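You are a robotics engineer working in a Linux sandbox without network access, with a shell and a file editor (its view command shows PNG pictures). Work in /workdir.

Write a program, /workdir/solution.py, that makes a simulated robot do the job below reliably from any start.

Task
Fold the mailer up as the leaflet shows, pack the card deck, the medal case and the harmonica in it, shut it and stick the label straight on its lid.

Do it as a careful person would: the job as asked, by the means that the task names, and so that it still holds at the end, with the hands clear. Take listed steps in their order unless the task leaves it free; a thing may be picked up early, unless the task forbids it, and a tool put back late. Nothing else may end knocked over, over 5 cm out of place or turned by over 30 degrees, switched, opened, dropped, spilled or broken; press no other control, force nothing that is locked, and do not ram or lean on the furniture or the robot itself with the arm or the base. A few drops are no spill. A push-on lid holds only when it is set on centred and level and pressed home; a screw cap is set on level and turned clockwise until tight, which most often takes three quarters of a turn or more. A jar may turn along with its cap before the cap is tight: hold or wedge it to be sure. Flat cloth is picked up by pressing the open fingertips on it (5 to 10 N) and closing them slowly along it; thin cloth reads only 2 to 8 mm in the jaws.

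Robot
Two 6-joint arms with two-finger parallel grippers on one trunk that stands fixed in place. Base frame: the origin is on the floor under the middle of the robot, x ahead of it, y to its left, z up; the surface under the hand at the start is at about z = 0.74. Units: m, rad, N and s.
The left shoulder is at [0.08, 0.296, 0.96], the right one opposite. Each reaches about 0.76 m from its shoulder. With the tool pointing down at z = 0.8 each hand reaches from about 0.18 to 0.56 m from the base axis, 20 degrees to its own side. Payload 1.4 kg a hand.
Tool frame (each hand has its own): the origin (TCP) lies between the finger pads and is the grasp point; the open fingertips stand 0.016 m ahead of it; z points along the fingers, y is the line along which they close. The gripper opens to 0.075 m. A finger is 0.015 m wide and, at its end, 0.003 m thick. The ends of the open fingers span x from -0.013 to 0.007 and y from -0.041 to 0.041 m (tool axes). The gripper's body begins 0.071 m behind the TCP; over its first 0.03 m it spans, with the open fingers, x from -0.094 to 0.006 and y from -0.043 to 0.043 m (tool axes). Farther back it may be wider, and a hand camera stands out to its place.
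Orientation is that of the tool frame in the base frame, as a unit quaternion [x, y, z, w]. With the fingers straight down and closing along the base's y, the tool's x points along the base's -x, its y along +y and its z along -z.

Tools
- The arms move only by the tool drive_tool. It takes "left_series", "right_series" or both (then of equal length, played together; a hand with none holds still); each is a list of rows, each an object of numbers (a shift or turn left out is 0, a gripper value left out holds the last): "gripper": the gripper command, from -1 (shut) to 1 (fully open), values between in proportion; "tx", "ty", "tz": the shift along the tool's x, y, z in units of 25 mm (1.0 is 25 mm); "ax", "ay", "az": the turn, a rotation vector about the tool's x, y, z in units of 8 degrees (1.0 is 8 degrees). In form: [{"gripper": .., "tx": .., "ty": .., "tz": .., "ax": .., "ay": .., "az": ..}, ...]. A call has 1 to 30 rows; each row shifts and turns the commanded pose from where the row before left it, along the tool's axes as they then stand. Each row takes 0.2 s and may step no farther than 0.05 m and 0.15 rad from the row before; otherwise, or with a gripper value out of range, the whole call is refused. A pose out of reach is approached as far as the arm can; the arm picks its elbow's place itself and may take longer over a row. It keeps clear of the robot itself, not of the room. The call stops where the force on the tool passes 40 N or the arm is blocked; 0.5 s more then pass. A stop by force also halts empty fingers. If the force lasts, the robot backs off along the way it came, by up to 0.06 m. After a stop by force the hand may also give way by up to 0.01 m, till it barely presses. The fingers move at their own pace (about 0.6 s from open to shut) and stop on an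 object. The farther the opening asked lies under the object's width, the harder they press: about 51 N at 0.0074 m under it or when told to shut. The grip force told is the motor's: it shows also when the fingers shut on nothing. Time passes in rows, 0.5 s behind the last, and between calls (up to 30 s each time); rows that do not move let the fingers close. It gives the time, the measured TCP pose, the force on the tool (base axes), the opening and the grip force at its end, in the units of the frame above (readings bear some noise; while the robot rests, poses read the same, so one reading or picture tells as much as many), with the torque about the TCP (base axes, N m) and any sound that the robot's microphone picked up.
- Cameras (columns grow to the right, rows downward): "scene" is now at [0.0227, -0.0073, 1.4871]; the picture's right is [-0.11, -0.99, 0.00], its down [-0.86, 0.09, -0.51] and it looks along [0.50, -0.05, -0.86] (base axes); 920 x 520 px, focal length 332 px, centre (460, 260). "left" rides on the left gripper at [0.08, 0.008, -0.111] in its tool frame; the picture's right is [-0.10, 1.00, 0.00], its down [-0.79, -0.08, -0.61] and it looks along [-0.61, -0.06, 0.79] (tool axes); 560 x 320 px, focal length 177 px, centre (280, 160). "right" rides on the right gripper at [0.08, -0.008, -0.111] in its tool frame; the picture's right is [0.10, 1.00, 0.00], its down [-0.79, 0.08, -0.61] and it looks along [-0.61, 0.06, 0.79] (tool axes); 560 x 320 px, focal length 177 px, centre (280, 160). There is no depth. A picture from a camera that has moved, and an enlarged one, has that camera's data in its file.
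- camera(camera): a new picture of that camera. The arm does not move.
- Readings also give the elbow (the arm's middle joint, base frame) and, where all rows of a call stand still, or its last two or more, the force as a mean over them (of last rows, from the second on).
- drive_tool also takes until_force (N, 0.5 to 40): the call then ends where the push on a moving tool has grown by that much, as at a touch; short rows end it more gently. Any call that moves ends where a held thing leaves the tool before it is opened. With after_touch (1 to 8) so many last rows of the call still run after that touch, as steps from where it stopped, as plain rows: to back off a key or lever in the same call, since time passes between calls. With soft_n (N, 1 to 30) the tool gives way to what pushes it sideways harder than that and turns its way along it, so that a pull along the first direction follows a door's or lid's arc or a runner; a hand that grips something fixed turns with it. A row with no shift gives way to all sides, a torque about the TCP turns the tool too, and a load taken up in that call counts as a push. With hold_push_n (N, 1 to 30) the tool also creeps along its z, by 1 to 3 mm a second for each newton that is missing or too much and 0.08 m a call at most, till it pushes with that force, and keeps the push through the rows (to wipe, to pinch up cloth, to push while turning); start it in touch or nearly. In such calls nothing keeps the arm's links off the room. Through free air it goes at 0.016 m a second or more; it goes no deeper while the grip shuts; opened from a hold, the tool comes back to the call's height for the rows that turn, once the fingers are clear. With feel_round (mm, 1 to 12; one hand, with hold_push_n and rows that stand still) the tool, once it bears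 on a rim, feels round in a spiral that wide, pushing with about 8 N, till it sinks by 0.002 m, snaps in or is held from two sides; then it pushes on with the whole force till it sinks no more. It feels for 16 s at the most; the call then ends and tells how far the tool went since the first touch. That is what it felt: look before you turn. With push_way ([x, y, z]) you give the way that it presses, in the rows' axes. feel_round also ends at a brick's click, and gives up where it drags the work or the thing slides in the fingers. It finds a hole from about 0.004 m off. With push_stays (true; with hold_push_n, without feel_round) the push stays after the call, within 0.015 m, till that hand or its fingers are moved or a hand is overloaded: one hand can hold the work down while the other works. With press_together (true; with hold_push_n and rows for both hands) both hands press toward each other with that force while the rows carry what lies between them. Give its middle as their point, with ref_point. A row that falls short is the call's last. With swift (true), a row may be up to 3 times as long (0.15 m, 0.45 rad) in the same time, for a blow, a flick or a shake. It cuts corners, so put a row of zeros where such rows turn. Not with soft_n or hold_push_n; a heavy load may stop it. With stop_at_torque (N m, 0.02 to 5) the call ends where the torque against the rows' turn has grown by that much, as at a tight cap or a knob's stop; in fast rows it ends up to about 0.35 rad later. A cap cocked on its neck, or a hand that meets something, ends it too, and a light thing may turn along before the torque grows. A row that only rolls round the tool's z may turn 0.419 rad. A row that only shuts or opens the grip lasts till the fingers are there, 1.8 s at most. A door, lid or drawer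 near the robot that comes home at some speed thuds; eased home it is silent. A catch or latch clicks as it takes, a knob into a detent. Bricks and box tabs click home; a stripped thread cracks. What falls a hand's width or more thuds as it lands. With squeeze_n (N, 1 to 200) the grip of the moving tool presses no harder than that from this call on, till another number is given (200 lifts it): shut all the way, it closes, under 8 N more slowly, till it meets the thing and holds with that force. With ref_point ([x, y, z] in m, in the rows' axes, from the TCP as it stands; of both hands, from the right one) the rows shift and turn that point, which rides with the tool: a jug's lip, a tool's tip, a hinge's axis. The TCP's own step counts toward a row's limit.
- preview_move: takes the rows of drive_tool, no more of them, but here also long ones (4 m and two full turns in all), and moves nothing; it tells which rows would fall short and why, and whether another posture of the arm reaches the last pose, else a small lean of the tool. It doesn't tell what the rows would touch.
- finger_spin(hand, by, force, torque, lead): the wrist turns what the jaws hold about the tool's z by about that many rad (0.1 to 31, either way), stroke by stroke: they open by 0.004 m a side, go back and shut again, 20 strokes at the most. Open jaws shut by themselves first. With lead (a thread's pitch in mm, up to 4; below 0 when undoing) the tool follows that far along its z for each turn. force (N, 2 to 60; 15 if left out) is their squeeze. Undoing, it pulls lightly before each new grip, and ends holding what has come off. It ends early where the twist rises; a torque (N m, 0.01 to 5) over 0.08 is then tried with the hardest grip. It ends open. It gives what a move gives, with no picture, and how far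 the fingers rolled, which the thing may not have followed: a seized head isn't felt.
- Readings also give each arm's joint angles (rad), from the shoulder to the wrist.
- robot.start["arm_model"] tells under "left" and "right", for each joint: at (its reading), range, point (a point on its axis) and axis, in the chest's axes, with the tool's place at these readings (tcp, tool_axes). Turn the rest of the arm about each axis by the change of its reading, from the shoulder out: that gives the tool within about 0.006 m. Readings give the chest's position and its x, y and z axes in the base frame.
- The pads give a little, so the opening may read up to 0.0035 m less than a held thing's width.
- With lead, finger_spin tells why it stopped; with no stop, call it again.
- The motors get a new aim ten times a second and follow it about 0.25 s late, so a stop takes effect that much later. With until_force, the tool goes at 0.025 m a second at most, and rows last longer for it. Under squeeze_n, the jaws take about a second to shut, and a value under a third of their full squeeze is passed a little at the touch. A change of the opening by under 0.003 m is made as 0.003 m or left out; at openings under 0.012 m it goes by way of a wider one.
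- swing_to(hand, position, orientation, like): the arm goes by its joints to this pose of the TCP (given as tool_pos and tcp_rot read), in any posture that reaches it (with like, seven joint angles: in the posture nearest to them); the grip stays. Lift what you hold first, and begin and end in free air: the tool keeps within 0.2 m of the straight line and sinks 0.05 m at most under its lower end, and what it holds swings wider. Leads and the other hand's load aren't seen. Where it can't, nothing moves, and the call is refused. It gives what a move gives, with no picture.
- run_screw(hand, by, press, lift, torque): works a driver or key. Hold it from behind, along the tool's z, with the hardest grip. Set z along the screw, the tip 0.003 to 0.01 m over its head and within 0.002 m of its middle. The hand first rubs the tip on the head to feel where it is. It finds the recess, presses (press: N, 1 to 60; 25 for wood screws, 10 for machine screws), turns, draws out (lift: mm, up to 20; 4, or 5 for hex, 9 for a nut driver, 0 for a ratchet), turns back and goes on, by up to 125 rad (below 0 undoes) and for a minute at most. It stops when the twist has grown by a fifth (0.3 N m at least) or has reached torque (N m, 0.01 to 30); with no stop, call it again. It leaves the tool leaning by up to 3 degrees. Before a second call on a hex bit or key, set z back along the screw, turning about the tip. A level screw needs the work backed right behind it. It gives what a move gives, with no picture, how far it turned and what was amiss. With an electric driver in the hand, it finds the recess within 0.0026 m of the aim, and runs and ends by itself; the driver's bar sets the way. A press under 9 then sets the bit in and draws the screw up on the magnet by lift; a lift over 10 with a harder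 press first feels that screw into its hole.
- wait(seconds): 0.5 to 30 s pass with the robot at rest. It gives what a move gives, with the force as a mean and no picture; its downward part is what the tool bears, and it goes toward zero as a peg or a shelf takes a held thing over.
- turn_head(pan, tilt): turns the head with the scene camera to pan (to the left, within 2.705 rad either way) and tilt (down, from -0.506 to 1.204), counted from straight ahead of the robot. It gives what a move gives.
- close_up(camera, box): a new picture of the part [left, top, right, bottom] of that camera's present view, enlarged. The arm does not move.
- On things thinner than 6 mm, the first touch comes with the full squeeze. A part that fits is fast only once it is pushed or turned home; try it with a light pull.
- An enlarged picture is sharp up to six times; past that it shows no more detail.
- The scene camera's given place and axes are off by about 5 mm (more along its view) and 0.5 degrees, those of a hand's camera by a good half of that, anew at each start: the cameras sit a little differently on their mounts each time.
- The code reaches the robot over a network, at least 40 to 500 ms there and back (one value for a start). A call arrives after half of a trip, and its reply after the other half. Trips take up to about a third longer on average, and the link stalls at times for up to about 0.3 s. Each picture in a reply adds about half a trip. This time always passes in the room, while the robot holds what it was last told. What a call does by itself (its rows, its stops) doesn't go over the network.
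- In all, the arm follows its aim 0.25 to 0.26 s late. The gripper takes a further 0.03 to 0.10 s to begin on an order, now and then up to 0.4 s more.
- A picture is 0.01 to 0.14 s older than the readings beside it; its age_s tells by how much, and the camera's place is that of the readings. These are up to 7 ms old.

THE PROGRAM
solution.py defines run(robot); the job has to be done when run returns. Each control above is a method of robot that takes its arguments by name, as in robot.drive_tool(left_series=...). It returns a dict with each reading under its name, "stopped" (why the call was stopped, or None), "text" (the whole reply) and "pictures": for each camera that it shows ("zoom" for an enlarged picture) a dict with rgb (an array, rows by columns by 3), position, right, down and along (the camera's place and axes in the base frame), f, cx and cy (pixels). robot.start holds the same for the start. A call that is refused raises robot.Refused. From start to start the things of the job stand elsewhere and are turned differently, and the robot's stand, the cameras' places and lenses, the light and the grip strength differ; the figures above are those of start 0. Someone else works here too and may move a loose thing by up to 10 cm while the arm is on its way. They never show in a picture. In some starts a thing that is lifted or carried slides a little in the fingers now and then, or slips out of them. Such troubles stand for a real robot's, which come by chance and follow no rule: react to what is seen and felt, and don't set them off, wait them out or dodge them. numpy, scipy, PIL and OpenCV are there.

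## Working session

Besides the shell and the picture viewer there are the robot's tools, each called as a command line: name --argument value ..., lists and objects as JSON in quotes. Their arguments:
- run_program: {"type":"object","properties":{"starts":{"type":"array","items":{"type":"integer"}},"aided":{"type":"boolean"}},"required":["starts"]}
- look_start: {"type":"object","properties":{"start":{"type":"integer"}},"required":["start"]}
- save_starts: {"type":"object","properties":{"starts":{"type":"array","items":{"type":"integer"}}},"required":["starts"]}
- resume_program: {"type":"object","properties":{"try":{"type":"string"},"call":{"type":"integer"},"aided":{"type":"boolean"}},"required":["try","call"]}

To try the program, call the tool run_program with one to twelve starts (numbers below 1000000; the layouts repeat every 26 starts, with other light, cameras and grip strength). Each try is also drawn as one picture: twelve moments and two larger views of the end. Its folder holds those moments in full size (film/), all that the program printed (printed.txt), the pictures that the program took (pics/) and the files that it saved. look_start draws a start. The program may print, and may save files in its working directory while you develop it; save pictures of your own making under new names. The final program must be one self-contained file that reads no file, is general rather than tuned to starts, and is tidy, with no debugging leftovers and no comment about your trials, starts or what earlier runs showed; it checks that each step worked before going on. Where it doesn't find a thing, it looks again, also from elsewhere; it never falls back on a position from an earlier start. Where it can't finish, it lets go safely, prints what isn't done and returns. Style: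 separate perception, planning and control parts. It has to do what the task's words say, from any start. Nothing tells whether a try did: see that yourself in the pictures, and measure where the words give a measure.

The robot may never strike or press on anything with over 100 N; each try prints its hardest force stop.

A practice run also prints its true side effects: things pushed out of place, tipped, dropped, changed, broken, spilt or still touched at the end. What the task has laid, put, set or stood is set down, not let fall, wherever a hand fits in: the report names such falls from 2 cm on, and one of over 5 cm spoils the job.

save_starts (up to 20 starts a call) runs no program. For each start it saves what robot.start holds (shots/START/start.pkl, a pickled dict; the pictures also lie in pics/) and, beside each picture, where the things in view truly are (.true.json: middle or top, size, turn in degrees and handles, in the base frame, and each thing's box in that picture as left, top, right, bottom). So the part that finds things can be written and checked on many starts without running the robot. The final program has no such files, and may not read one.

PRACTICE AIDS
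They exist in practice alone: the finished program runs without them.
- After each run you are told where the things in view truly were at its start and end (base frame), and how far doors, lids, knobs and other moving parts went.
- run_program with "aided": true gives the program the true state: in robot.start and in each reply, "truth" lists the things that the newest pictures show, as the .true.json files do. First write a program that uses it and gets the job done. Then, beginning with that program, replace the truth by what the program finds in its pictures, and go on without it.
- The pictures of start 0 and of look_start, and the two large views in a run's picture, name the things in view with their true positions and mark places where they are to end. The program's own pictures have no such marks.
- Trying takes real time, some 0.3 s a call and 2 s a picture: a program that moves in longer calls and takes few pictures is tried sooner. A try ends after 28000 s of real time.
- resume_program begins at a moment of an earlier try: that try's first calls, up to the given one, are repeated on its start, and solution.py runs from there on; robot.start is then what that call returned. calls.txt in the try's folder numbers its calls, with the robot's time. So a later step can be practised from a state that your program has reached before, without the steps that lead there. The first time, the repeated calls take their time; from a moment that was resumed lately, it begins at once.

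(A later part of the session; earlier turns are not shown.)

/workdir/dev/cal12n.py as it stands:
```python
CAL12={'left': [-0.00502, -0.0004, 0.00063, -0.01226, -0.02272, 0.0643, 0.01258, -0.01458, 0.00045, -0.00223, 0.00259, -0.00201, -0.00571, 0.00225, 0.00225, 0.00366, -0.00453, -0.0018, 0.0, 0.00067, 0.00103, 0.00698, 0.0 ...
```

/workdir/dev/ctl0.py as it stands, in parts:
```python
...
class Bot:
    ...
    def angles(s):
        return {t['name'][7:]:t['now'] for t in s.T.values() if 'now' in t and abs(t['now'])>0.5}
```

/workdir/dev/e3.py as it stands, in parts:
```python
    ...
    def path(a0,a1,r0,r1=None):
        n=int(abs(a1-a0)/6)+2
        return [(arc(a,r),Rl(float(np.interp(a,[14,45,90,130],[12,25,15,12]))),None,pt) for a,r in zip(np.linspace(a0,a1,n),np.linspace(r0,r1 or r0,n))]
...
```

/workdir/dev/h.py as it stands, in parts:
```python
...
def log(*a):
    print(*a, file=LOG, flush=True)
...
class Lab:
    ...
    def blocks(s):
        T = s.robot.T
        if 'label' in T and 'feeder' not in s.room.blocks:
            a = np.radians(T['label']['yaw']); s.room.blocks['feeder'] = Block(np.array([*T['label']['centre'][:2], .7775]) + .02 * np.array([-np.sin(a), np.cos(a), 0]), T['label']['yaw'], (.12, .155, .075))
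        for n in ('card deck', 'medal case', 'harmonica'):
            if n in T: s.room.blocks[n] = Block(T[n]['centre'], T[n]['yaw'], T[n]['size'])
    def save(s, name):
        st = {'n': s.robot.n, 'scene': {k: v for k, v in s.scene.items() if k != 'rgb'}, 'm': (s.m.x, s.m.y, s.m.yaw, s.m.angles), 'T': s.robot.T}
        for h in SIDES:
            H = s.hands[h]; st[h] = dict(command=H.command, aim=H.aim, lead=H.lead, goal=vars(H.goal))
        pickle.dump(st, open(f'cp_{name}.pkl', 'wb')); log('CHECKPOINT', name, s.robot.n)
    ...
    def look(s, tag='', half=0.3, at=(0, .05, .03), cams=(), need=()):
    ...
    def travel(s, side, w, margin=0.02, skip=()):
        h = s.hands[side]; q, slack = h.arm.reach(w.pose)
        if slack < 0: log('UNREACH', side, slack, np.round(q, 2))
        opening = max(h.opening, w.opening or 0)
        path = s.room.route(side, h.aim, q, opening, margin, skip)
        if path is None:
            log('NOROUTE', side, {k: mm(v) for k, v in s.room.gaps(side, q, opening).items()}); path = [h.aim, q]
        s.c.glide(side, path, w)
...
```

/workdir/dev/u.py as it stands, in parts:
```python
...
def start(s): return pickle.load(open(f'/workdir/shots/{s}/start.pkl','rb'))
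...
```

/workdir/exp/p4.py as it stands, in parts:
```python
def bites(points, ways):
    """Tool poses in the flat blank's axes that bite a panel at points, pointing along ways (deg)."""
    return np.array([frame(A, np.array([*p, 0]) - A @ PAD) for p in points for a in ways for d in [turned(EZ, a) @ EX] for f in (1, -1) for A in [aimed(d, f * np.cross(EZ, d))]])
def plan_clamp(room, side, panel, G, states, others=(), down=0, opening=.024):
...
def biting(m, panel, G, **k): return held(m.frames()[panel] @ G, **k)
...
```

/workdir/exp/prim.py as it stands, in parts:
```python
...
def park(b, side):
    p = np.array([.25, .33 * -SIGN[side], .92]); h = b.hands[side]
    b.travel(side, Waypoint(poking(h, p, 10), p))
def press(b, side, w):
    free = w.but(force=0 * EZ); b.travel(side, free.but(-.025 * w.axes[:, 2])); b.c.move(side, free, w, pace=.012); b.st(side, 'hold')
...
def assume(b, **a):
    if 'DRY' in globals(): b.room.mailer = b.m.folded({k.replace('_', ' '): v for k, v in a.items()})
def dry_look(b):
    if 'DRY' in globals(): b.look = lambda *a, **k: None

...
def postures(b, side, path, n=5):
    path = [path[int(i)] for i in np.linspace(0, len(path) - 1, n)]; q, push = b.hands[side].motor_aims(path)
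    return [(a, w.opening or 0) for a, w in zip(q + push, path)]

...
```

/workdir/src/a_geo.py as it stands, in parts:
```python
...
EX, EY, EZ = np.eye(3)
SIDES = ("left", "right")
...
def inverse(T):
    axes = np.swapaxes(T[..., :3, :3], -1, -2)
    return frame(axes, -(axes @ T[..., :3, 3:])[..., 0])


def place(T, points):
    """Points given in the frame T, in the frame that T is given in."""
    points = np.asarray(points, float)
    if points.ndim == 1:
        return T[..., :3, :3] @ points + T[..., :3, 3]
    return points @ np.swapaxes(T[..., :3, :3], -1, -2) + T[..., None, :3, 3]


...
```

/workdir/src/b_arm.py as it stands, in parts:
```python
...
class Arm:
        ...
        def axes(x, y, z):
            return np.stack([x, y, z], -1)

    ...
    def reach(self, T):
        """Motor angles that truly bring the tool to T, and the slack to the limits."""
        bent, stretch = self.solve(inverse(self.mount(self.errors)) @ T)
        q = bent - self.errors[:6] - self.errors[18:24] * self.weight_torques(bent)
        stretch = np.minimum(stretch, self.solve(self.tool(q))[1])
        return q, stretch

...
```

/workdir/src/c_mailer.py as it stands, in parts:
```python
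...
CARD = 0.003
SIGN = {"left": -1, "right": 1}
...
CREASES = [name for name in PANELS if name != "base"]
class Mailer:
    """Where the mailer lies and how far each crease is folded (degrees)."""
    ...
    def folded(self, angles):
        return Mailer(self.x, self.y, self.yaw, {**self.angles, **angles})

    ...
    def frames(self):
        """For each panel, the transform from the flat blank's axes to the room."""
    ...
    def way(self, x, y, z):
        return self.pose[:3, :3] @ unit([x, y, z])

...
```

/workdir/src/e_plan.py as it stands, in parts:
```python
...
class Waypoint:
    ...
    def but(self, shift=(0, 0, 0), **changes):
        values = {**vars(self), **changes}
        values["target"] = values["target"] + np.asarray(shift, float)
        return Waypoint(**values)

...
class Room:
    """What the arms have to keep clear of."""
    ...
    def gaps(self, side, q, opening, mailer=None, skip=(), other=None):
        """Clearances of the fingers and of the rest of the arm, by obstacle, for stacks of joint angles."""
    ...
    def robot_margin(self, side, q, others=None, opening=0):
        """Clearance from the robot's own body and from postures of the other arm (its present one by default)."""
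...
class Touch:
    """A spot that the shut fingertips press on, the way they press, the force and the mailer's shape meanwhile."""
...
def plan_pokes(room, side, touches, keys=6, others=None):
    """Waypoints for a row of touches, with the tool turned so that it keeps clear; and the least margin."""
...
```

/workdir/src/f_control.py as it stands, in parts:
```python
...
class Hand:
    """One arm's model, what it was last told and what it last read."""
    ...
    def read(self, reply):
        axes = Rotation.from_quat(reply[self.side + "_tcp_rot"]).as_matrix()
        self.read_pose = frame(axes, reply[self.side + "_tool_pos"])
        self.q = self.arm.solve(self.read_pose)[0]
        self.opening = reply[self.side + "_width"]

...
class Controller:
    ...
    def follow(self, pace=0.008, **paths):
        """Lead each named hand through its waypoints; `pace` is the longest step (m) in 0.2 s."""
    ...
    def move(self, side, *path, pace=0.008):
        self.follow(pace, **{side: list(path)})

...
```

```bash
cd /workdir; for f in exp/p2.py exp/p3.py exp/p4.py exp/lid1.py exp/right3.py exp/pack1.py dev/h.py dev/mk dev/lg; do echo "#### $f"; cat $f; done
```

```text
#### exp/p2.py
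def roll2(b, P, top=215, hold=12):
    s = SIGN[P]; see = dict(half=.13, at=(s * .11, 0, .04)); inner = P + ' inner wall'
    for k in range(4):
        m = b.m; out = m.way(s, 0, 0); th = m.angles[P + ' outer wall']; a = total(m, P)
        h = edge_height(m, inner, (s * .2487, 0)); flat = h < .008; d = 0 if flat else min(.016, h - .003); lean = 10 if flat else 24; N = 5
        rows = [(a, th, m.angles[P + ' wall top'], lean, d, N, 0, .048)] + [r for r in [(25, 13, 6, lean, d, N, 1, .048), (45, 30, 8, 24, d + .005, N * .5, 1, .048), (62, 48, 8, 28, .042, 0, 1.3, .048), (104, 90, 8, 28, .042, 0, 1.5, .048), (120, 90, 20, 28, .042, 0, 4, .048), (188, 90, 86, 20, .042, 0, 5, .048),
            (205, 90, 88, 10, .042, -1, 5, .04)] if r[0] > a + 5]
        path, st = side_stroke2(m, P, rows); b.check2(P, path, st, 'side'); b.check(P, *path)
        A = np.array([total(x, P) for x in st]); n = np.argmax(A > 50)
        if flat: dz = flick(b, P, path[:n], out)
        else:
            w = path[0].but(force=0 * EZ); b.travel(P, w.but(out * .02 + .005 * EZ)); b.c.move(P, w.but(out * .008), w); b.c.move(P, *path[:n + 1], pace=.012)
        b.look('part', **see, need={inner: 5})
        if total(b.m, P) > 25 or 'DRY' in globals(): break
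    else: raise Setback('flick')
    b.c.move(P, *path[n:], pace=.012); b.st(P, 'rolled'); b.look(**see); b.c.wait(hold)
    w = path[-1].but(force=0 * EZ); b.c.move(P, w, w.but(-out * .01 + .03 * EZ), w.but(out * .0 + .11 * EZ), pace=.015); b.look('rest', **see)
    assume(b, **{P + '_outer_wall': 50, P + '_wall_top': 47, P + '_inner_wall': 20})
def nut2(m, P, theta0, phi0, y=.008):
    s = SIGN[P]; inward = m.way(-s, 0, 0); cam = m.way(0, -1, 0); path, states = [], []; cap = np.interp(phi0, [70, 100], [42, 62])
    def add(st, at, toward, lean, opening, tilt):
        A = aimed(leaning(inward, lean), cam) @ turned(EY, -tilt)
        path.append(Waypoint(A, at, fingertip(A, toward, opening), opening)); states.append(st)
    for alpha, theta, gap, lift in ramp([(theta0 + phi0, theta0, .005, .007), (theta0 + phi0 + 8, theta0 + 8, 0, .007), (90 + phi0, 90, -.002, .006), (max(210, 95 + phi0), 90, -.002, 0)], 8):
        phi = alpha - theta; top = min(phi * .8, 50 + phi * .25)
        st = m.folded({P + ' outer wall': theta, P + ' wall top': top, P + ' inner wall': phi - top}); F = st.frames()
        outer = place(F[P + ' outer wall'], [s * .148, y, -CARD / 2 - gap]); inner = place(F[P + ' inner wall'], [s * .212, y, -CARD / 2]); up = -F[P + ' inner wall'][:3, 2]
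        d = inner + up * lift - outer; want = np.degrees(np.arctan2(d[2], d @ inward))
        add(st, inner + up * (lift * np.clip((cap - want) / 8 + 1, 0, 1) + max(gap, 0)), inward, min(cap, want), np.linalg.norm(d), 26)
    for phi, z, tilt in ((130, .046, 28), (140, .038, 32), (150, .03, 36), (158, .024, 40), (165, .021, 42)):
        d = np.radians(180 - phi); add(side_state(m, P, 90, phi), m.point(s * .098, y, z), -inward, 0, .0084 + (.074 - z) * np.tan(d) + .0015 / np.cos(d), tilt)
    return path, states
def crack(b, P):
    s = SIGN[P]; m = b.m; c = b.c; see = dict(half=.13, at=(s * .11, 0, .04))
    path, st = nut2(m, P, m.angles[P + ' outer wall'], m.angles[P + ' wall top'] + m.angles[P + ' inner wall'])
    b.check2(P, path, st, 'nut'); b.check(P, *path); log('   check', [(int(w.opening * 1e3), int(np.degrees(np.arccos(-w.axes[2, 2])))) for w in path])
    b.travel(P, path[0].but(-.045 * path[0].axes[:, 2]))
    for part in np.array_split(np.arange(len(path)), 4):
        c.move(P, *[path[i] for i in part], pace=.008); b.st(P, 'nom %d' % total(st[part[-1]], P)); b.look(**see)
        if b.m.angles[P + ' wall top'] < 35 and 'DRY' not in globals(): raise Setback('top')
    w = Waypoint(path[-1].axes, m.point(s * .095, .008, .021), TIP, 0); c.settings = {'squeeze_n': 15}; c.move(P, w); c.grip(P, 15); b.st(P); b.look('15N', **see); b.save('sq')
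    c.grip(P, 4)
    for f in (12, 20):
        c.move(P, w.but(-.008 * EZ, force=-f * EZ)); b.st(P); b.look('down', **see)
    w = w.but(target=place(c.hands[P].pose, TIP)); c.settings = {'squeeze_n': 200}; c.move(P, w, *[w.but(opening=.024)] * 3, w.but(.01 * EZ, opening=.024), w.but(.09 * EZ, opening=.024), pace=.012); b.look('open', **see)
def seat(b, P):
    s = SIGN[P]; m = b.m; c = b.c; see = dict(half=.13, at=(s * .11, 0, .04))
    w = Waypoint(aimed(-EZ, m.way(0, -1, 0)) @ turned(EY, -25), m.point(s * .0935, 0, .077), TIP + EX * .005, 0); b.check(P, w)
    b.travel(P, w.but(.015 * EZ)); c.move(P, w, w.but(force=-22 * EZ)); b.st(P); c.wait(8); c.move(P, w, w.but(.04 * EZ)); b.look('seated', **see)
PALM = np.array([.006, 0, -.071])
def edge_press(b, P, forces=(15, 24)):
    s = SIGN[P]; m = b.m; c = b.c; see = dict(half=.13, at=(s * .11, 0, .04)); inward = m.way(-s, 0, 0)
    A = aimed(leaning(inward, 38), inward); w = Waypoint(A, m.point(s * .091, 0, .078), (-.016, 0, .004), 0); b.check(P, w)
    b.travel(P, w.but(.02 * EZ)); c.move(P, w)
    for f in forces: c.move(P, w.but(force=-f * EZ)); b.st(P); b.look('edge', **see)
    c.wait(5); c.move(P, w, w.but(.04 * EZ)); b.look('seated', **see)
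#### exp/p3.py
PAD = np.array([-.002, 0, .009])
def grasps(item):
    out = []
    for flip in (0, 180):
        for tilt in (-30, -15, 0, 12, 24, 36, 48):
            A = aimed(-EZ, turned(EZ, flip) @ EX) @ turned(EY, -tilt); low = (A @ (TIP_CORNERS - PAD).T)[2].min()
            out.append(frame(A, EZ * (.003 - item.size[2] / 2 - low) - A @ PAD))
    return np.array(out)
def rate_poses(room, side, T, opening, lift, skip):
    arm = room.hands[side].arm; shape = T.shape[:-2]; T = T.reshape(-1, 4, 4); score = np.full(len(T), .02)
    for up in (0, lift / 2, lift):
        q, slack = arm.reach(frame(T[:, :3, :3], T[:, :3, 3] + up * EZ)); score = np.minimum(score, slack * .08); live = score > 0
        if live.any():
            g = room.gaps(side, q[live], opening, skip=[*skip, 'arm']); g.pop('table')
            score[live] = np.minimum(score[live], np.min([np.minimum(*p) for p in g.values()], 0))
    return score.reshape(shape)
def plan_transfer(room, side, name, places, under=()):
    item = room.blocks[name]; G = grasps(item); skip = [name, 'base', *under]
    pick = rate_poses(room, side, item.pose @ G, WIDE_OPEN, .03, skip)
    put = rate_poses(room, side, places[:, None] @ G, item.size[1] + .012, .09, skip)
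    score = np.minimum(pick, put) + .1 * (pick + put) - .01 * abs(places[:, None, 2, 1]); k, g = np.unravel_index(score.argmax(), score.shape)
    log('   check transfer', name, side, k, g, mm(pick[g]), mm(put[k, g]), np.round(inverse(room.mailer.pose) @ places[k], 2)[:3, :2].T.ravel())
    return G[g], places[k]
def held(T, **k): return Waypoint(T[:3, :3], place(T, PAD), PAD, **k)
def transfer(b, side, name, G, to):
    c = b.c; item = b.room.blocks[name]; h = b.hands[side]; w = held(item.pose @ G, opening=WIDE_OPEN)
    b.travel(side, w.but(.035 * EZ)); c.move(side, w); b.st(side, 'at item'); c.grip(side, 12); b.st(side, 'gripped'); w = w.but(opening=0)
    b.room.blocks.pop(name); a, d = item.size[0] / 2 - .01, item.size[1] / 2 - .01; I = inverse(G)
    h.arm.load = capsule_spheres([(5, place(I, [-a, y, 0]), place(I, [a, y, 0]), .012) for y in (-d, d)])
    c.move(side, w.but(.03 * EZ)); b.st(side, 'lifted'); w = held(to @ G, opening=0)
    b.travel(side, w.but(EZ * (TABLE_Z + .11 - to[2, 3]))); c.move(side, w.but(.01 * EZ), pace=.012); c.move(side, w, w.but(force=-2 * EZ), pace=.005); b.st(side, 'set')
    h.arm.load = NO_LOAD; w = w.but(opening=item.size[1] + .012); c.settings = {'squeeze_n': 200}
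    c.move(side, *[w.but(force=-1 * EZ)] * 3, w.but(EZ * (TABLE_Z + .11 - to[2, 3])), pace=.012)
    b.room.blocks[name] = Block(to[:3, 3], np.degrees(np.arctan2(to[1, 0], to[0, 0])), item.size)
def pack(b):
    under = []
    for k, (name, side) in enumerate((('card deck', 'left'), ('medal case', 'left'), ('harmonica', 'right'))):
        m = b.m; yaws = [a for a in range(0, 360, 15) if name != 'harmonica' or abs(wrap(a, 180)) < 50]
        half = b.room.blocks[name].size[1] / 2; most = np.degrees(.0035 / half)
        places = np.array([m.pose @ frame(turned(EZ, a) @ turned(EX, r), (0, .0, .0015 + .0085 + .017 * k + half * abs(np.sin(np.radians(r))))) for a in yaws for r in (0, most, -most)])
        if k == 2: park(b, 'left')
        transfer(b, side, name, *plan_transfer(b.room, side, name, places, under)); under.append(name)
    park(b, 'right'); b.look('packed', half=.15); log([(n, b.robot.T[n]['centre'], b.robot.T[n]['yaw']) for n in under]); b.save('packed')
#### exp/p4.py
def bites(points, ways):
    """Tool poses in the flat blank's axes that bite a panel at points, pointing along ways (deg)."""
    return np.array([frame(A, np.array([*p, 0]) - A @ PAD) for p in points for a in ways for d in [turned(EZ, a) @ EX] for f in (1, -1) for A in [aimed(d, f * np.cross(EZ, d))]])
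def plan_clamp(room, side, panel, G, states, others=(), down=0, opening=.024):
    arm = room.hands[side].arm; score = np.full(len(G), .025); why = np.zeros(len(G), object)
    def cut(live, v, name):
        idx = np.flatnonzero(live); why[idx[v < score[idx]]] = name; score[idx] = np.minimum(score[idx], v)
    for k, m in enumerate(states):
        q, slack = arm.reach(m.frames()[panel] @ G); cut(score > -9, slack * .08, 'slack%d' % k); live = score > min(0, np.sort(score)[-8:][0] - 1e-9); q = q[live]
        qc = q - down * arm.jacobian(q, PAD)[:, 2] / JOINT_STIFFNESS; o = opening if k == 0 else .003
        for n, (f, r) in room.gaps(side, q, o, mailer=m, skip=['arm', panel]).items(): cut(live, np.minimum(f + .008, r), n + str(k))
        cut(live, room.gaps(side, q, o, mailer=m, skip=['arm'])['mailer'][1] + .01, 'palm')
        for a in (q, qc): cut(live, room.robot_margin(side, a, others), 'robot')
    k = np.argmax(score); log('   check clamp', side, panel, mm(score[k]), why[k], mm(place(G[k], PAD)), np.round(G[k][:3, 2], 2), np.round(G[k][:3, 0], 2))
    return G[k], score[k]
def biting(m, panel, G, **k): return held(m.frames()[panel] @ G, **k)
def clamp(b, side, panel, G, down=0, opening=.024):
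    w = biting(b.m, panel, G, opening=opening)
    b.travel(side, w.but(-.04 * w.axes[:, 2])); b.c.move(side, w, pace=.012); b.c.move(side, *[w.but(opening=0)] * 4, w.but(opening=0, force=-down * EZ)); b.st(side, 'clamp')
def unclamp(b, side, opening=.024):
    w = b.hands[side].goal.but(force=0 * EZ); b.c.move(side, w, *[w.but(opening=opening)] * 3, w.but(-.05 * w.axes[:, 2], opening=opening), pace=.012)
def front_bites(side): return bites([(SIGN[side] * x, -.114) for x in (.035, .05, .065)], range(30, 151, 15))
def wing_touches(m, P, top):
    name = P + ' lid wing'; a = m.angles[name]; l0 = m.angles['lid']
    T = sweep(m, name, (SIGN[P] * .138, .188), np.r_[a - 20, np.linspace(a, top, 19)], .14, a - 5, lambda x: {'lid': l0 + 7 * np.cos(np.radians(x)) * np.clip((x - a) / 14, 0, 1)}); T[0].mailer = m
    return T
def fold_wing(b, P, top=152, hold=10):
    name = P + ' lid wing'; m = b.m; path, margin = plan_pokes(b.room, P, wing_touches(m, P, top)); I = inverse(m.pose)[:3, :3]; see = dict(half=.16, at=(SIGN[P] * .05, .03, .11))
    log('   check wing', name, 'margin %.3f' % margin, [np.round(I @ w.axes[:, 2], 1).tolist() for w in path[::6]])
    b.travel(P, path[0]); b.c.move(P, *path[:10], pace=.01); b.look(**see, need={name: 70}); b.c.move(P, *path[10:], pace=.01); b.st(P, 'wing end'); b.look(**see, need={name: top}); b.c.wait(hold)
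    w = path[len(path) // 2].but(force=0 * EZ)
    b.c.move(P, *[p.but(force=0 * EZ) for p in path[:len(path) // 2:-2]], w, w.but(-.04 * w.axes[:, 2]), pace=.015)
    b.look('rest', **see, need={name: 90}); assume(b, **{name: 90})
def crank_tuck(b, P, top=150, hold=10):
    m = b.m; s = SIGN[P]; a = m.angles['tuck flap']; st = [m.folded({'tuck flap': x}) for x in np.linspace(a, top, 6)]; see = dict(half=.16, at=(0, .03, .15))
    G, _ = plan_clamp(b.room, P, 'tuck flap', bites([(s * x, y) for x in (.062, .068) for y in (.275, .287, .297)], [90 + s * d for d in range(60, 181, 10)]), st, None)
    clamp(b, P, 'tuck flap', G); path = [biting(m.folded({'tuck flap': x}), 'tuck flap', G, opening=0) for x in np.linspace(a, top, 16)]
    b.c.move(P, *path, pace=.012); b.st(P, 'cranked'); b.look(**see, need={'tuck flap': top}); b.c.wait(hold)
    b.c.move(P, *path[:8:-1], pace=.012); unclamp(b, P); b.look('rest', **see, need={'tuck flap': 85}); assume(b, tuck_flap=85)
#### exp/lid1.py
def run(robot):
    b = Lab(robot, CAL12); dry_look(b); c = b.c
    for n in ('card deck', 'medal case', 'harmonica'): b.room.blocks.pop(n)
    b.blocks = lambda: None
    goal = b.m.moved(.39, .02, -110)
    path, _ = plan_pokes(b.room, 'right', wing_touches(goal.folded({'tuck flap': 85}), 'right', 152), others=[])
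    G, _ = plan_clamp(b.room, 'left', 'front wall', front_bites('left'), [b.m, goal], postures(b, 'right', path), 14); clamp(b, 'left', 'front wall', G)
    c.move('left', biting(goal, 'front wall', G, opening=0), biting(goal, 'front wall', G, opening=0, force=-14 * EZ)); b.room.mailer = goal; b.look('held'); b.save('held')
    crank_tuck(b, 'right'); b.save('tuck'); fold_wing(b, 'right'); b.save('wing1'); park(b, 'right'); unclamp(b, 'left'); park(b, 'left'); b.look('free')
    goal = b.m.moved(.39, -.0, -80)
    path, _ = plan_pokes(b.room, 'left', wing_touches(goal, 'left', 152), others=[])
    G, _ = plan_clamp(b.room, 'right', 'front wall', front_bites('right'), [b.m, goal], postures(b, 'left', path), 14); clamp(b, 'right', 'front wall', G)
    c.move('right', biting(goal, 'front wall', G, opening=0), biting(goal, 'front wall', G, opening=0, force=-14 * EZ)); b.room.mailer = goal; b.look('held')
    fold_wing(b, 'left'); park(b, 'left'); unclamp(b, 'right'); park(b, 'right'); b.look('free', half=.16, at=(0, .03, .11)); b.save('wings')
#### exp/right3.py
def run(robot):
    b = Lab(robot, CAL12); c = b.c; dry_look(b); P = 'right'; s = 1; m = b.m; see = dict(half=.13, at=(s * .11, 0, .04)); inward = m.way(-s, 0, 0)
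    def axes(lean, tilt): return aimed(leaning(inward, lean), m.way(0, -1, 0)) @ turned(EY, -tilt)
    w0 = Waypoint(axes(0, 38), m.point(s * .084, .024, .016), TIP, .036); w1 = Waypoint(axes(0, 38), m.point(s * .095, .024, .016), TIP, 0); b.check(P, w0, w1)
    c.settings = {'squeeze_n': 200}; c.move(P, w0); b.st(P); b.look('placed', **see)
    c.move(P, w1, pace=.004); c.move(P, *[w1] * 4); b.st(P); b.look('squeezed', **see); b.save('sq')
    c.grip(P, 4); b.look('4N', **see)
    w = Waypoint(axes(0, 40), m.point(s * .095, -.034, .076), PALM, 0); log('   check', mm(place(inverse(m.pose), place(w.pose, TIP)))); b.check(P, w)
    for f in (8, 16, 24):
        c.move(P, w.but(force=-f * EZ)); b.st(P); b.look('down', **see)
    c.settings = {'squeeze_n': 200}; c.move(P, *[w.but(force=-24 * EZ, opening=.036)] * 3); b.st(P); b.look('opened', **see)
    w = w.but(opening=.036); c.move(P, w, w.but(.01 * EZ), w.but(.09 * EZ), pace=.012); b.look('off', **see); b.save('cracked')
    if b.m.angles['right outer wall'] < 85 and 'DRY' not in globals(): return
    edge_press(b, 'right'); unpinch(b, 'left'); park(b, 'left'); park(b, 'right'); b.look('box', half=.2); b.save('box')
#### exp/pack1.py
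def run(robot):
    b = Lab(robot, CAL12); dry_look(b); b.room.blocks['harmonica'] = Block((.296, -.279, .748), -154, (.102, .027, .017)); pack(b)
#### dev/h.py


# ---------------------------------------------------------------- dev harness
import pickle, base64, time, os
np.set_printoptions(suppress=True, linewidth=200)
LOG = open('log.txt', 'w')
def log(*a):
    print(*a, file=LOG, flush=True)
def mm(v): return np.round(np.asarray(v) * 1e3, 1) if np.ndim(v) else round(float(v) * 1e3, 1)
def short(n): return ''.join(w[0] for w in n.split()).upper() if n != 'lid' else 'LID'

class Spy:
    """Wraps the robot: counts calls, collects the truth."""
    def __init__(s, robot, n0=0):
        s._r = robot; s.start = robot.start; s.Refused = robot.Refused; s.n = n0; s.T = {}; s.fresh = {}; s.last = robot.start; s.seen = set()
        s.note(robot.start)
    def note(s, r):
        t = r.get('truth') or []
        if isinstance(t, dict): t = t.get('things', [])
        if t: s.fresh = {x['name']: x for x in t}; s.T.update(s.fresh)
        for l in r.get('text', '').split('\n'):
            if l.strip() and not l.startswith(('time', 'left_', 'right_', 'chest', 'head pan', 'left joints allow', 'right joints allow', 'taken')) and 'of its own' not in l and l[:40] not in s.seen:
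                log('   TEXT', s.n, l[:300])
                if 'pic' in l: s.seen.add(l[:40])
        if r.get('stopped'): log('   STOP', s.n, r['stopped'])
    def __getattr__(s, name):
        f = getattr(s._r, name)
        def call(**k):
            r = f(**k); s.n += 1; s.note(r)
            if 'left_tool_pos' in r: s.last = r
            return r
        return call
    def known(s): return set(s.fresh) | {'mailer ' + n for n in s.fitted}
    def mailer(s, old=None):
        m = s.T['mailer']; a = dict(old.angles) if old else dict.fromkeys(CREASES, 0.0)
        for n in CREASES:
            if 'mailer ' + n in s.fresh: a[n] = s.fresh['mailer ' + n]['now']
        yaw = m['yaw']
        M = Mailer(m['centre'][0], m['centre'][1], yaw, a)
        seen = [n for n in CREASES if 'mailer ' + n in s.fresh]; free = set()
        for n in seen:
            p = PANELS[n].parent
            while p != 'base':
                if p not in seen: free.add(p)
                p = PANELS[p].parent
        free = sorted(free); s.fitted = set(free)
        if free:
            def res(v):
                F = M.folded(dict(zip(free, v))).frames()
                return np.r_[np.concatenate([place(F[n], centroid(n)) - s.fresh['mailer ' + n]['centre'] for n in seen]), 1e-5 * (v - [a[n] for n in free])]
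            M = M.folded({n: round(float(v), 1) for n, v in zip(free, least_squares(res, [a[n] + 1. for n in free]).x)})
        return M
def centroid(n):
    M = cv2.moments((PANELS[n].corners[:, :2] * 1e3).astype(np.float32)); return np.array([M['m10'], M['m01'], 0]) / M['m00'] / 1e3

def project(p, P):
    P = np.asarray(P, float) - p['position']; z = P @ np.array(p['along'])
    return np.stack([p['cx'] + p['f'] * (P @ np.array(p['right'])) / z, p['cy'] + p['f'] * (P @ np.array(p['down'])) / z], -1)

class Lab:
    def __init__(s, robot, cal=None):
        if 'arm_model' not in robot.start: robot.start['arm_model'] = ARM_MODEL
        s.robot = Spy(robot); s.c = Controller(s.robot); s.hands = s.c.hands; s.room = Room(s.hands)
        s.scene = robot.start['pictures'].get('scene')
        for h in SIDES:
            if cal: s.hands[h].arm.errors = np.array(cal[h]); s.hands[h].adopt_reading()
        if 'STATE' in globals():
            st = pickle.loads(base64.b64decode(STATE)); s.robot.n = st['n']; s.scene = st['scene']; s.room.mailer = Mailer(*st['m']); s.robot.T = st['T']
            for h in SIDES:
                d = st[h]; d['goal'] = Waypoint(**d['goal']); vars(s.hands[h]).update(d)
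        else: s.room.mailer = s.robot.mailer()
        s.blocks()
    def blocks(s):
        T = s.robot.T
        if 'label' in T and 'feeder' not in s.room.blocks:
            a = np.radians(T['label']['yaw']); s.room.blocks['feeder'] = Block(np.array([*T['label']['centre'][:2], .7775]) + .02 * np.array([-np.sin(a), np.cos(a), 0]), T['label']['yaw'], (.12, .155, .075))
        for n in ('card deck', 'medal case', 'harmonica'):
            if n in T: s.room.blocks[n] = Block(T[n]['centre'], T[n]['yaw'], T[n]['size'])
    def save(s, name):
        st = {'n': s.robot.n, 'scene': {k: v for k, v in s.scene.items() if k != 'rgb'}, 'm': (s.m.x, s.m.y, s.m.yaw, s.m.angles), 'T': s.robot.T}
        for h in SIDES:
            H = s.hands[h]; st[h] = dict(command=H.command, aim=H.aim, lead=H.lead, goal=vars(H.goal))
        pickle.dump(st, open(f'cp_{name}.pkl', 'wb')); log('CHECKPOINT', name, s.robot.n)
    @property
    def m(s): return s.room.mailer
    def look(s, tag='', half=0.3, at=(0, .05, .03), cams=(), need=()):
        uv = project(s.scene, s.m.point(*at)); r = half * s.scene['f'] / .85
        box = [max(0, int(uv[0] - r)), max(0, int(uv[1] - r * .57)), min(920, int(uv[0] + r)), min(520, int(uv[1] + r * .57))]
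        s.robot.close_up(camera='scene', box=box); s.room.mailer = s.robot.mailer(s.m); seen = s.robot.known()
        for c in cams:
            s.robot.camera(camera=c); s.room.mailer = s.robot.mailer(s.m); seen |= s.robot.known()
        for n in need:
            if 'mailer ' + n not in seen:
                uv = project(s.scene, place(s.m.folded({n: need[n]}).frames()[n], PANELS[n].corners.mean(0)))
                s.robot.close_up(camera='scene', box=[int(uv[0] - 25), int(uv[1] - 14), int(uv[0] + 25), int(uv[1] + 14)])
                s.room.mailer = s.robot.mailer(s.m.folded({n: need[n]})); seen |= s.robot.known()
        m = s.m; s.blocks()
        log('  LOOK', s.robot.n, tag, m.x, m.y, m.yaw, 'tilt', s.robot.T['mailer'].get('tilt'), {short(n) + ('' if 'mailer ' + n in seen else '?'): a for n, a in m.angles.items() if abs(a) > 1})
    def st(s, side, tag=''):
        h = s.hands[side]; I = inverse(s.m.pose)
        log(f"{s.robot.n:3d} {tag:10s} {side[0]} at={mm(place(I, place(h.pose, h.goal.point)))} miss={mm(I[:3, :3] @ h.miss())} F={np.round(I[:3, :3] @ h.force(), 1)} Fr={np.round(-I[:3, :3] @ s.robot.last[side + '_contact_force'], 1)} w={h.opening * 1e3:.1f}")
    def travel(s, side, w, margin=0.02, skip=()):
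        h = s.hands[side]; q, slack = h.arm.reach(w.pose)
        if slack < 0: log('UNREACH', side, slack, np.round(q, 2))
        opening = max(h.opening, w.opening or 0)
        path = s.room.route(side, h.aim, q, opening, margin, skip)
        if path is None:
            log('NOROUTE', side, {k: mm(v) for k, v in s.room.gaps(side, q, opening).items()}); path = [h.aim, q]
        s.c.glide(side, path, w)
    def check(s, side, *path, tag='', mailer=None):
        h = s.hands[side]; q, slack = h.arm.reach(np.array([w.pose for w in path]))
        g = s.room.gaps(side, q, path[-1].opening or 0, mailer=mailer)
        log('   check', tag, side, 'slack %.2f' % slack.min(), {k: (int(a.min() * 1e3), int(b.min() * 1e3)) for k, (a, b) in g.items() if min(a.min(), b.min()) < .03})
    def check2(s, side, path, states, tag='', skip=()):
        h = s.hands[side]; worst = {}; slack = 9
        for k in np.unique(np.linspace(0, len(path) - 1, 10).astype(int)):
            q, sl = h.arm.reach(path[k].pose); slack = min(slack, sl)
            for n, v in s.room.gaps(side, q, path[k].opening or 0, mailer=states[k], skip=['arm', *skip]).items():
                for j in (0, 1):
                    if v[j] < worst.get((n, j), (.02,))[0]: worst[n, j] = (v[j], k)
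        log('   check2', tag, side, len(path), 'slack %.2f' % slack, {n + '.' + 'fb'[j]: (int(v * 1e3), int(k)) for (n, j), (v, k) in worst.items()})
    def radial(s, side, p, lean=15, roll=0):
        out = unit((p - s.hands[side].arm.base) * [1, 1, 0]); z = leaning(out, lean)
        return aimed(z, turned(EZ, roll) @ -out)

#### dev/mk
#!/usr/bin/env python3
# usage: dev/mk exp [start] [run:checkpoint] -> solution.py, then a dry run
import sys,glob,base64,os,pickle
os.chdir('/workdir');sys.path.insert(0,'dev');import u
a=sys.argv[1:];S=a[1] if len(a)>1 else '12'
src=''.join(open(f).read() for f in sorted(glob.glob('src/*.py'))+['dev/cal12n.py','dev/h.py'])
if len(a)>2:
    r,c=a[2].split(':');f=glob.glob('runs/%03d_*/cp_%s.pkl'%(int(r),c))[0];b=open(f,'rb').read()
    src+='\nSTATE=%r\nARM_MODEL=%r\n'%(base64.b64encode(b).decode(),u.start(abs(int(S))%26)['arm_model']);print('resume',os.path.dirname(f),'call',pickle.loads(b)['n'])
for e in a[0].split('+'): src+='\n'+open(f'exp/{e}.py').read()
open('solution.py','w').write(src);os.system('python3 dev/fake.py '+S)
#### dev/lg
#!/usr/bin/env python3
import sys,glob,re
d=sorted(glob.glob('/workdir/runs/%s*'%('%03d_'%int(sys.argv[1]) if len(sys.argv)>1 else '')))[-1];print(d);old={}
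for l in open(d+'/log.txt'):
    if l.startswith('   check'): continue
    if 'LOOK' in l and '{' in l:
        a=eval(l[l.index('{'):]);b={k:v for k,v in a.items() if '?' not in k and abs(old.get(k,0)-v)>.7};old.update(b)
        l=l[:l.index('{')].replace(' tilt 0','')+' '.join('%s=%g'%x for x in b.items())+'\n'
    print(re.sub(r' +',' ',l)[:220].rstrip())
```

```bash
cd /workdir; dev/lg 52 | tail -8; cat dev/fake.py
cat > exp/p5.py <<'E'
def clamp2(b, grips, opening=.024, force=200):
    """grips: side -> (panel, G)"""
    W = {s: biting(b.m, *g, opening=opening) for s, g in grips.items()}
    for s, w in W.items(): b.travel(s, w.but(-.04 * w.axes[:, 2]))
    b.c.follow(.012, **{s: [w] + [w.but(opening=0)] * 4 for s, w in W.items()})
    for s in W: b.st(s, 'clamp')
def unclamp2(b, sides, opening=.024):
    W = {s: b.hands[s].goal.but(force=0 * EZ) for s in sides}
    b.c.follow(.012, **{s: [w] + [w.but(opening=opening)] * 3 + [w.but(-.05 * w.axes[:, 2], opening=opening)] for s, w in W.items()})
def crank_wings(b, top=105):
    m = b.m; see = dict(half=.17, at=(0, .03, .11))
    st = [m.folded({s + ' lid wing': m.angles[s + ' lid wing'] + (top - m.angles[s + ' lid wing']) * t for s in SIDES}) for t in np.linspace(0, 1, 13)]
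    grips = {}; others = []
    for s in SIDES:
        G, _ = plan_clamp(b.room, s, s + ' lid wing', bites([(SIGN[s] * .132, .205)], [90 + SIGN[s] * d for d in range(90, 200, 10)]), st[::3], others)
        grips[s] = (s + ' lid wing', G); others = postures(b, s, [biting(st[-1], *grips[s], opening=0)], 1)
    clamp2(b, grips); paths = {s: [biting(x, *grips[s], opening=0) for x in st] for s in SIDES}
    b.c.follow(.012, **paths); b.st('left'); b.st('right'); b.look('cranked', **see, need={s + ' lid wing': top for s in SIDES})
    b.c.follow(.012, **{s: p[:6:-1] for s, p in paths.items()}); b.room.mailer = st[7]; unclamp2(b, SIDES)
    b.look('rest', **see, need={s + ' lid wing': 55 for s in SIDES}); assume(b, left_lid_wing=55, right_lid_wing=55)
def crank_tuck(b, P, top=115):
    m = b.m; s = SIGN[P]; a = m.angles['tuck flap']; l0 = m.angles['lid']; see = dict(half=.17, at=(0, .03, .13))
    st = [m.folded({'tuck flap': a + (top - a) * t, 'lid': l0 - 10 * t}) for t in np.linspace(0, 1, 16)]
    G, _ = plan_clamp(b.room, P, 'tuck flap', bites([(s * x, .296) for x in (0, .03, .055)], [270 - s * d for d in range(-30, 61, 10)]), st[::3], None)
    clamp2(b, {P: ('tuck flap', G)}); path = [biting(x, 'tuck flap', G, opening=0, force=-3 * EZ) for x in st]
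    b.c.move(P, *path, pace=.012); b.st(P, 'cranked'); b.look(**see, need={'tuck flap': top})
    end = m.folded({'tuck flap': top * .55}); b.c.move(P, biting(end, 'tuck flap', G, opening=0), pace=.012); b.room.mailer = end; unclamp2(b, [P]); b.look('rest', **see, need={'tuck flap': 60}); assume(b, tuck_flap=60)
def carry_touches(m, P, top=103, lid=45):
    name = P + ' lid wing'; a = m.angles[name]; l0 = m.angles['lid']; T = []
    for w, l in [(a - 30, l0), (a - 10, l0)] + [(x, l0) for x in np.linspace(a, top, 6)] + [(top, x) for x in np.linspace(l0, lid, 9)[1:]]:
        st = m.folded({name: w, 'lid': l}); F = st.frames(); spot = place(F[name], [SIGN[P] * .122, .21, -CARD / 2])
        force = F[name][:3, 2] * 3.5 * np.clip((w - a) / (top - a), 0, 1) + (F['lid'][:3, 2] * .7 - EZ * 1.0) * np.clip((l - l0) / 12, 0, 1)
        T.append(Touch(spot, F[name][:3, 2], force, st.folded({name: max(w, a)})))
    return T
def carry_lid(b):
    m = b.m; see = dict(half=.17, at=(0, .03, .11)); paths = {}; others = []; I = inverse(m.pose)[:3, :3]; need = {s + ' lid wing': 95 for s in SIDES}
    for s in SIDES:
        paths[s], margin = plan_pokes(b.room, s, carry_touches(m, s), keys=4, others=others); others = postures(b, s, paths[s], 3)
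        log('   check carry', s, margin, [np.round(I @ w.axes[:, 2], 1).tolist() for w in paths[s][::5]])
    for s in SIDES: b.travel(s, paths[s][0])
    for part in (slice(0, 8), slice(8, 12), slice(12, 16)):
        b.c.follow(.008, **{s: p[part] for s, p in paths.items()}); b.st('left'); b.st('right'); b.look(**see, need=need)
    b.c.follow(.008, **{s: [p[-1].but(m.way(SIGN[s], 0, 0) * d, force=0 * EZ) for d in (0, .012, .04)] for s, p in paths.items()}); b.look('rest', **see, need=need); assume(b, lid=40, left_lid_wing=89, right_lid_wing=89)
E
cat > exp/lid2.py <<'E'
def run(robot):
    b = Lab(robot, CAL12); dry_look(b); c = b.c
    for n in ('card deck', 'medal case', 'harmonica'): b.room.blocks.pop(n)
    b.blocks = lambda: None
    crank_wings(b); park(b, 'left'); b.save('wings'); crank_tuck(b, 'right'); b.save('tuck'); carry_lid(b); b.save('carried')
E
dev/mk prim+p2+p3+p4+p5+lid2 12 52:packed
```

```text
310 set l at=[ 0.9 -4.2 27.3] miss=[-0.9 4.2 4.6] F=[-0.2 0.2 -2. ] Fr=[ 0.8 0.5 -2.2] w=49.9
314 at item r at=[278.4 -93.3 9.9] miss=[ 1.6 2.3 -1.9] F=[ 0.1 0. -1.3] Fr=[-0.3 -0.4 -0.3] w=74.4
315 gripped r at=[278.8 -93.7 8.9] miss=[ 1.2 2.7 -0.9] F=[ 0.1 0. -1.6] Fr=[-0.6 -0.6 -0.1] w=26.6
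316 lifted r at=[278.1 -92.8 39.5] miss=[ 1.9 1.8 -1.5] F=[0.1 0.4 1.3] Fr=[-0.1 -2.3 2.7] w=26.6
320 set r at=[-1.6 -4.3 49.9] miss=[ 1.5 3.9 -1. ] F=[ 0.3 0.6 -3.4] Fr=[-4.5 4.6 -2.3] w=26.6
 LOOK 323 packed 0.387 0.001 -90.0 FW=90.4 BW=89.1 LFE=89.5 LOW=89.6 LWT=90.7 LIW=88.7 RFE=89.5 ROW=89.6 RWT=93.2 RIW=86.2
[('card deck', [0.386, 0.001, 0.751], 179.0), ('medal case', [0.383, 0.001, 0.768], 180.0), ('harmonica', [0.386, 0.006, 0.785], -104.0)]
CHECKPOINT packed 323
"""Dry run of solution.py on an ideal robot (no physics)."""
import sys,os,pickle,json,numpy as np
sys.path.insert(0,'/workdir/dev');import u
from scipy.spatial.transform import Rotation as Ro
S=int(sys.argv[1])
if S<0: sys.exit()
class R:
    class Refused(Exception): pass
    def __init__(s):
        s.start=u.start(S);s.start['truth']=list(u.truth(S).values());s.r={k:v for k,v in s.start.items() if k not in('truth','pictures')};s.rows=0
    def drive_tool(s,**k):
        for h in('left','right'):
            for w in k.get(h+'_series') or []:
                A=Ro.from_quat(s.r[h+'_tcp_rot']);t=np.array([w.get(a,0) for a in('tx','ty','tz')])*.025;v=np.radians([w.get(a,0)*8 for a in('ax','ay','az')])
                assert np.linalg.norm(t)<=.05 and np.linalg.norm(v)<=.15
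                s.r[h+'_tool_pos']=list(s.r[h+'_tool_pos']+A.apply(t));s.r[h+'_tcp_rot']=list((A*Ro.from_rotvec(v)).as_quat());s.rows+=1
                if 'gripper' in w: s.r[h+'_width']=(w['gripper']+1)/2*.075
        return dict(s.r)
    def __getattr__(s,n): return lambda **k:dict(s.r,pictures=s.start['pictures'])
os.makedirs('/tmp/dry',exist_ok=True);os.chdir('/tmp/dry')
g={'DRY':True};exec(compile(open('/workdir/solution.py').read(),'/workdir/solution.py','exec'),g);r=R()
if 'STATE' in g:
    import base64;st=pickle.loads(base64.b64decode(g['STATE']))
    for h in('left','right'):
        for d in(r.r,r.start): d[h+'_tool_pos']=list(st[h]['command'][:3,3]);d[h+'_tcp_rot']=list(Ro.from_matrix(st[h]['command'][:3,:3]).as_quat())
g['run'](r)
L=[l for l in open('log.txt') if any(w in l for w in('check','UNREACH','NOROUTE','DRY'))];print(''.join(L[:60]),'rows',r.rows)
   check clamp left left lid wing 25.0 0 [-132.  205.    0.] [ 0.87 -0.5   0.  ] [-0.5  -0.87  0.  ]
   check clamp right right lid wing -11.2 mailer4 [132. 205.   0.] [-0.34 -0.94  0.  ] [ 0.94 -0.34  0.  ]
   check clamp right tuck flap -20.1 slack5 [ 30. 296.   0.] [-0.87 -0.5   0.  ] [-0.5   0.87 -0.  ]
   check carry left 0.023208922602165203 [[0.8, 0.1, -0.6], [0.8, 0.1, -0.6], [0.8, 0.1, -0.6], [0.8, 0.1, -0.6]]
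   check carry right 0.023191014467281394 [[-0.8, 0.1, -0.6], [-0.8, 0.1, -0.6], [-0.8, 0.1, -0.6], [-0.8, 0.1, -0.6]]
 rows 343
resume runs/052_start12 call 323
```

```bash
cd /workdir; cat dev/lib.py; cat > dev/q3.py <<'E'
import sys; sys.path.insert(0,'/workdir/dev'); import u, glob, numpy as np
g={'DRY':True,'log':lambda *a:None,'mm':lambda v:np.round(np.asarray(v)*1e3,1)}
exec(''.join(open(f).read() for f in sorted(glob.glob('/workdir/src/*.py')))+''.join('\n'+open(f'/workdir/exp/{e}.py').read() for e in 'prim p2 p3 p4 p5'.split()),g); globals().update(g)
st=u.start(12); hands={s:Hand(st,s) for s in SIDES}; room=Room(hands)
BOX={n:0. for n in CREASES}
for n in CREASES:
    if not any(k in n for k in('lid','tuck')): BOX[n]=90.
E
cat > dev/q4.py <<'E'
exec(open('/workdir/dev/q3.py').read())
for x,y,yaw in [(.387,0,-90),(.43,0,-90),(.47,0,-90),(.50,0,-90),(.43,0,-60),(.43,0,-45),(.47,-.05,-70),(.45,.05,-45),(.43,0,-120)]:
  m=Mailer(x,y,yaw,BOX).folded({'left lid wing':55,'right lid wing':55}); out=[]
  for back in (10,25):
   for top in (100,115):
    S=[m.folded({'tuck flap':top*t,'lid':-back*t}) for t in np.linspace(0,1,6)]
    G,sc=plan_clamp(room,'right','tuck flap',bites([(x,.296) for x in (0,.03,.055)],[270-d for d in range(-60,71,10)]),S,[])
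    out.append((back,top,int(sc*1e3),int(np.degrees(np.arctan2(G[1,2],G[0,2]))),int(G[0,0]>0)))
  print(x,y,yaw,out)
E
python3 dev/q4.py
```

```text
import glob,pickle,sys
sys.path.insert(0,'/workdir/dev')
import u
def load(*names):
    g={}
    exec(''.join(open(f).read() for f in sorted(glob.glob('/workdir/src/*.py')) if not names or f.split('/')[-1][0] in names),g)
    return g
0.387 0 -90 [(10, 100, 1, -160, 0), (10, 115, -15, -160, 0), (25, 100, 25, -130, 1), (25, 115, -1, -120, 1)]
0.43 0 -90 [(10, 100, 3, -160, 1), (10, 115, -6, -160, 0), (25, 100, 25, -140, 1), (25, 115, 3, -149, 1)]
0.47 0 -90 [(10, 100, 11, -160, 1), (10, 115, -2, -160, 0), (25, 100, 25, -149, 1), (25, 115, 9, -149, 1)]
0.5 0 -90 [(10, 100, 14, -160, 1), (10, 115, -2, -149, 0), (25, 100, 16, -160, 1), (25, 115, 6, -160, 1)]
0.43 0 -60 [(10, 100, -55, -140, 0), (10, 115, -55, -140, 0), (25, 100, -55, -140, 0), (25, 115, -55, -140, 0)]
0.43 0 -45 [(10, 100, -47, -30, 1), (10, 115, -47, -30, 1), (25, 100, -47, -30, 1), (25, 115, -47, -30, 1)]
0.47 -0.05 -70 [(10, 100, -48, -149, 0), (10, 115, -48, -149, 0), (25, 100, -48, -149, 0), (25, 115, -48, -149, 0)]
0.45 0.05 -45 [(10, 100, -120, -40, 1), (10, 115, -120, -40, 1), (25, 100, -120, -40, 1), (25, 115, -120, -40, 1)]
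0.43 0 -120 [(10, 100, 16, -120, 1), (10, 115, -22, -160, 1), (25, 100, 25, -120, 1), (25, 115, 15, -120, 1)]
```

```bash
cd /workdir; cat > dev/q4.py <<'E'
exec(open('/workdir/dev/q3.py').read())
for x,y,yaw in [(.387,0,-90),(.43,0,-90)]:
  m=Mailer(x,y,yaw,BOX); S=[m.folded({'left lid wing':a,'right lid wing':a}) for a in np.linspace(0,105,5)]
  for s in SIDES:
    room.hands[s].arm.errors*=0
    out=[]
    for d in range(90,171,15):
      for f in (0,1):
        G=bites([(SIGN[s]*.132,.205)],[90+SIGN[s]*d])[f]; q,sl=hands[s].arm.reach(np.array([z.frames()[s+' lid wing']@G for z in S]))
        mg=min(min(room.gaps(s,q[k],.003,mailer=S[k],skip=['arm',s+' lid wing'])['mailer']) for k in range(5))
        out.append((d,f,round(float(sl.min()),2),int(mg*1e3),int(room.robot_margin(s,q,[]).min()*1e3)))
    print(x,s,out)
E
python3 dev/q4.py
```

```text
0.387 left [(90, 0, -1.08, -13, -35), (90, 1, -1.08, 27, -30), (105, 0, -1.0, 1, -43), (105, 1, 0.23, 34, 37), (120, 0, -0.93, 26, 22), (120, 1, 0.49, 34, 52), (135, 0, -0.89, 31, 67), (135, 1, 0.72, 18, 54), (150, 0, -0.87, 31, 87), (150, 1, 0.61, -7, 76), (165, 0, -0.88, 21, 91), (165, 1, 0.47, -15, 93)]
0.387 right [(90, 0, -1.08, 27, -30), (90, 1, -1.08, -13, -35), (105, 0, 0.23, 34, 37), (105, 1, -1.0, 1, -43), (120, 0, 0.49, 34, 52), (120, 1, -0.93, 26, 22), (135, 0, 0.72, 18, 54), (135, 1, -0.89, 31, 67), (150, 0, 0.61, -7, 76), (150, 1, -0.87, 31, 87), (165, 0, 0.47, -15, 93), (165, 1, -0.88, 21, 91)]
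0.43 left [(90, 0, -1.08, -13, -3), (90, 1, -1.08, 27, -1), (105, 0, -0.99, 1, -8), (105, 1, 0.23, 34, 54), (120, 0, -0.9, 26, 38), (120, 1, 0.5, 34, 87), (135, 0, -0.85, 31, 79), (135, 1, 0.6, 18, 88), (150, 0, -0.82, 31, 85), (150, 1, 0.49, -7, 86), (165, 0, -0.83, 21, 86), (165, 1, 0.35, -15, 80)]
0.43 right [(90, 0, -1.08, 27, -1), (90, 1, -1.08, -13, -3), (105, 0, 0.23, 34, 54), (105, 1, -0.99, 1, -8), (120, 0, 0.5, 34, 87), (120, 1, -0.9, 26, 38), (135, 0, 0.6, 18, 88), (135, 1, -0.85, 31, 79), (150, 0, 0.49, -7, 86), (150, 1, -0.82, 31, 85), (165, 0, 0.35, -15, 80), (165, 1, -0.83, 21, 86)]
```

```bash
cd /workdir; python3 - <<'E'
s=open('exp/p5.py').read()
a=s.index('def crank_wings'); z=s.index('def crank_tuck')
s=s[:a]+'''def crank_wings(b, top=105, rest=52):
    m = b.m; see = dict(half=.17, at=(0, .03, .11)); grips = {}
    for s in SIDES: grips[s] = (s + ' lid wing', bites([(SIGN[s] * .132, .205)], [90 + SIGN[s] * 125])[int(s == 'left')])
    way = lambda s, a: biting(m.folded({s + ' lid wing': a}), *grips[s], opening=0, force=-3 * EZ)
    log('   check arms', b.room.robot_margin('right', b.hands['right'].arm.reach(way('right', top).pose)[0], postures(b, 'left', [way('left', rest)], 1)))
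    clamp2(b, grips); b.c.follow(.012, **{s: [way(s, m.angles[s + ' lid wing'])] for s in SIDES})
    for s in SIDES:
        b.c.move(s, *[way(s, a) for a in np.linspace(m.angles[s + ' lid wing'], top, 12)], pace=.012); b.st(s); b.look('cranked', **see, need={s + ' lid wing': top})
        b.c.move(s, *[way(s, a) for a in np.linspace(top, rest, 6)], pace=.012)
    b.room.mailer = m.folded({s + ' lid wing': rest for s in SIDES}); unclamp2(b, SIDES)
    b.look('rest', **see, need={s + ' lid wing': 55 for s in SIDES}); assume(b, left_lid_wing=55, right_lid_wing=55)
'''+s[z:]
s=s.replace("def crank_tuck(b, P, top=115)","def crank_tuck(b, P, top=104)").replace("l0 - 10 * t","l0 - 24 * t").replace("[270 - s * d for d in range(-30, 61, 10)]","[270 - s * d for d in range(0, 51, 10)]")
open('exp/p5.py','w').write(s)
E
dev/mk prim+p2+p3+p4+p5+lid2 12 52:packed
```

```text
   check arms 0.05731931894946424
   check clamp right tuck flap 24.8 mailer5 [  0. 296.   0.] [-0.64 -0.77  0.  ] [ 0.77 -0.64  0.  ]
   check carry left 0.023208922602165203 [[0.8, 0.1, -0.6], [0.8, 0.1, -0.6], [0.8, 0.1, -0.6], [0.8, 0.1, -0.6]]
   check carry right 0.023191014467281394 [[-0.8, 0.1, -0.6], [-0.8, 0.1, -0.6], [-0.8, 0.1, -0.6], [-0.8, 0.1, -0.6]]
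 rows 333
resume runs/052_start12 call 323
```

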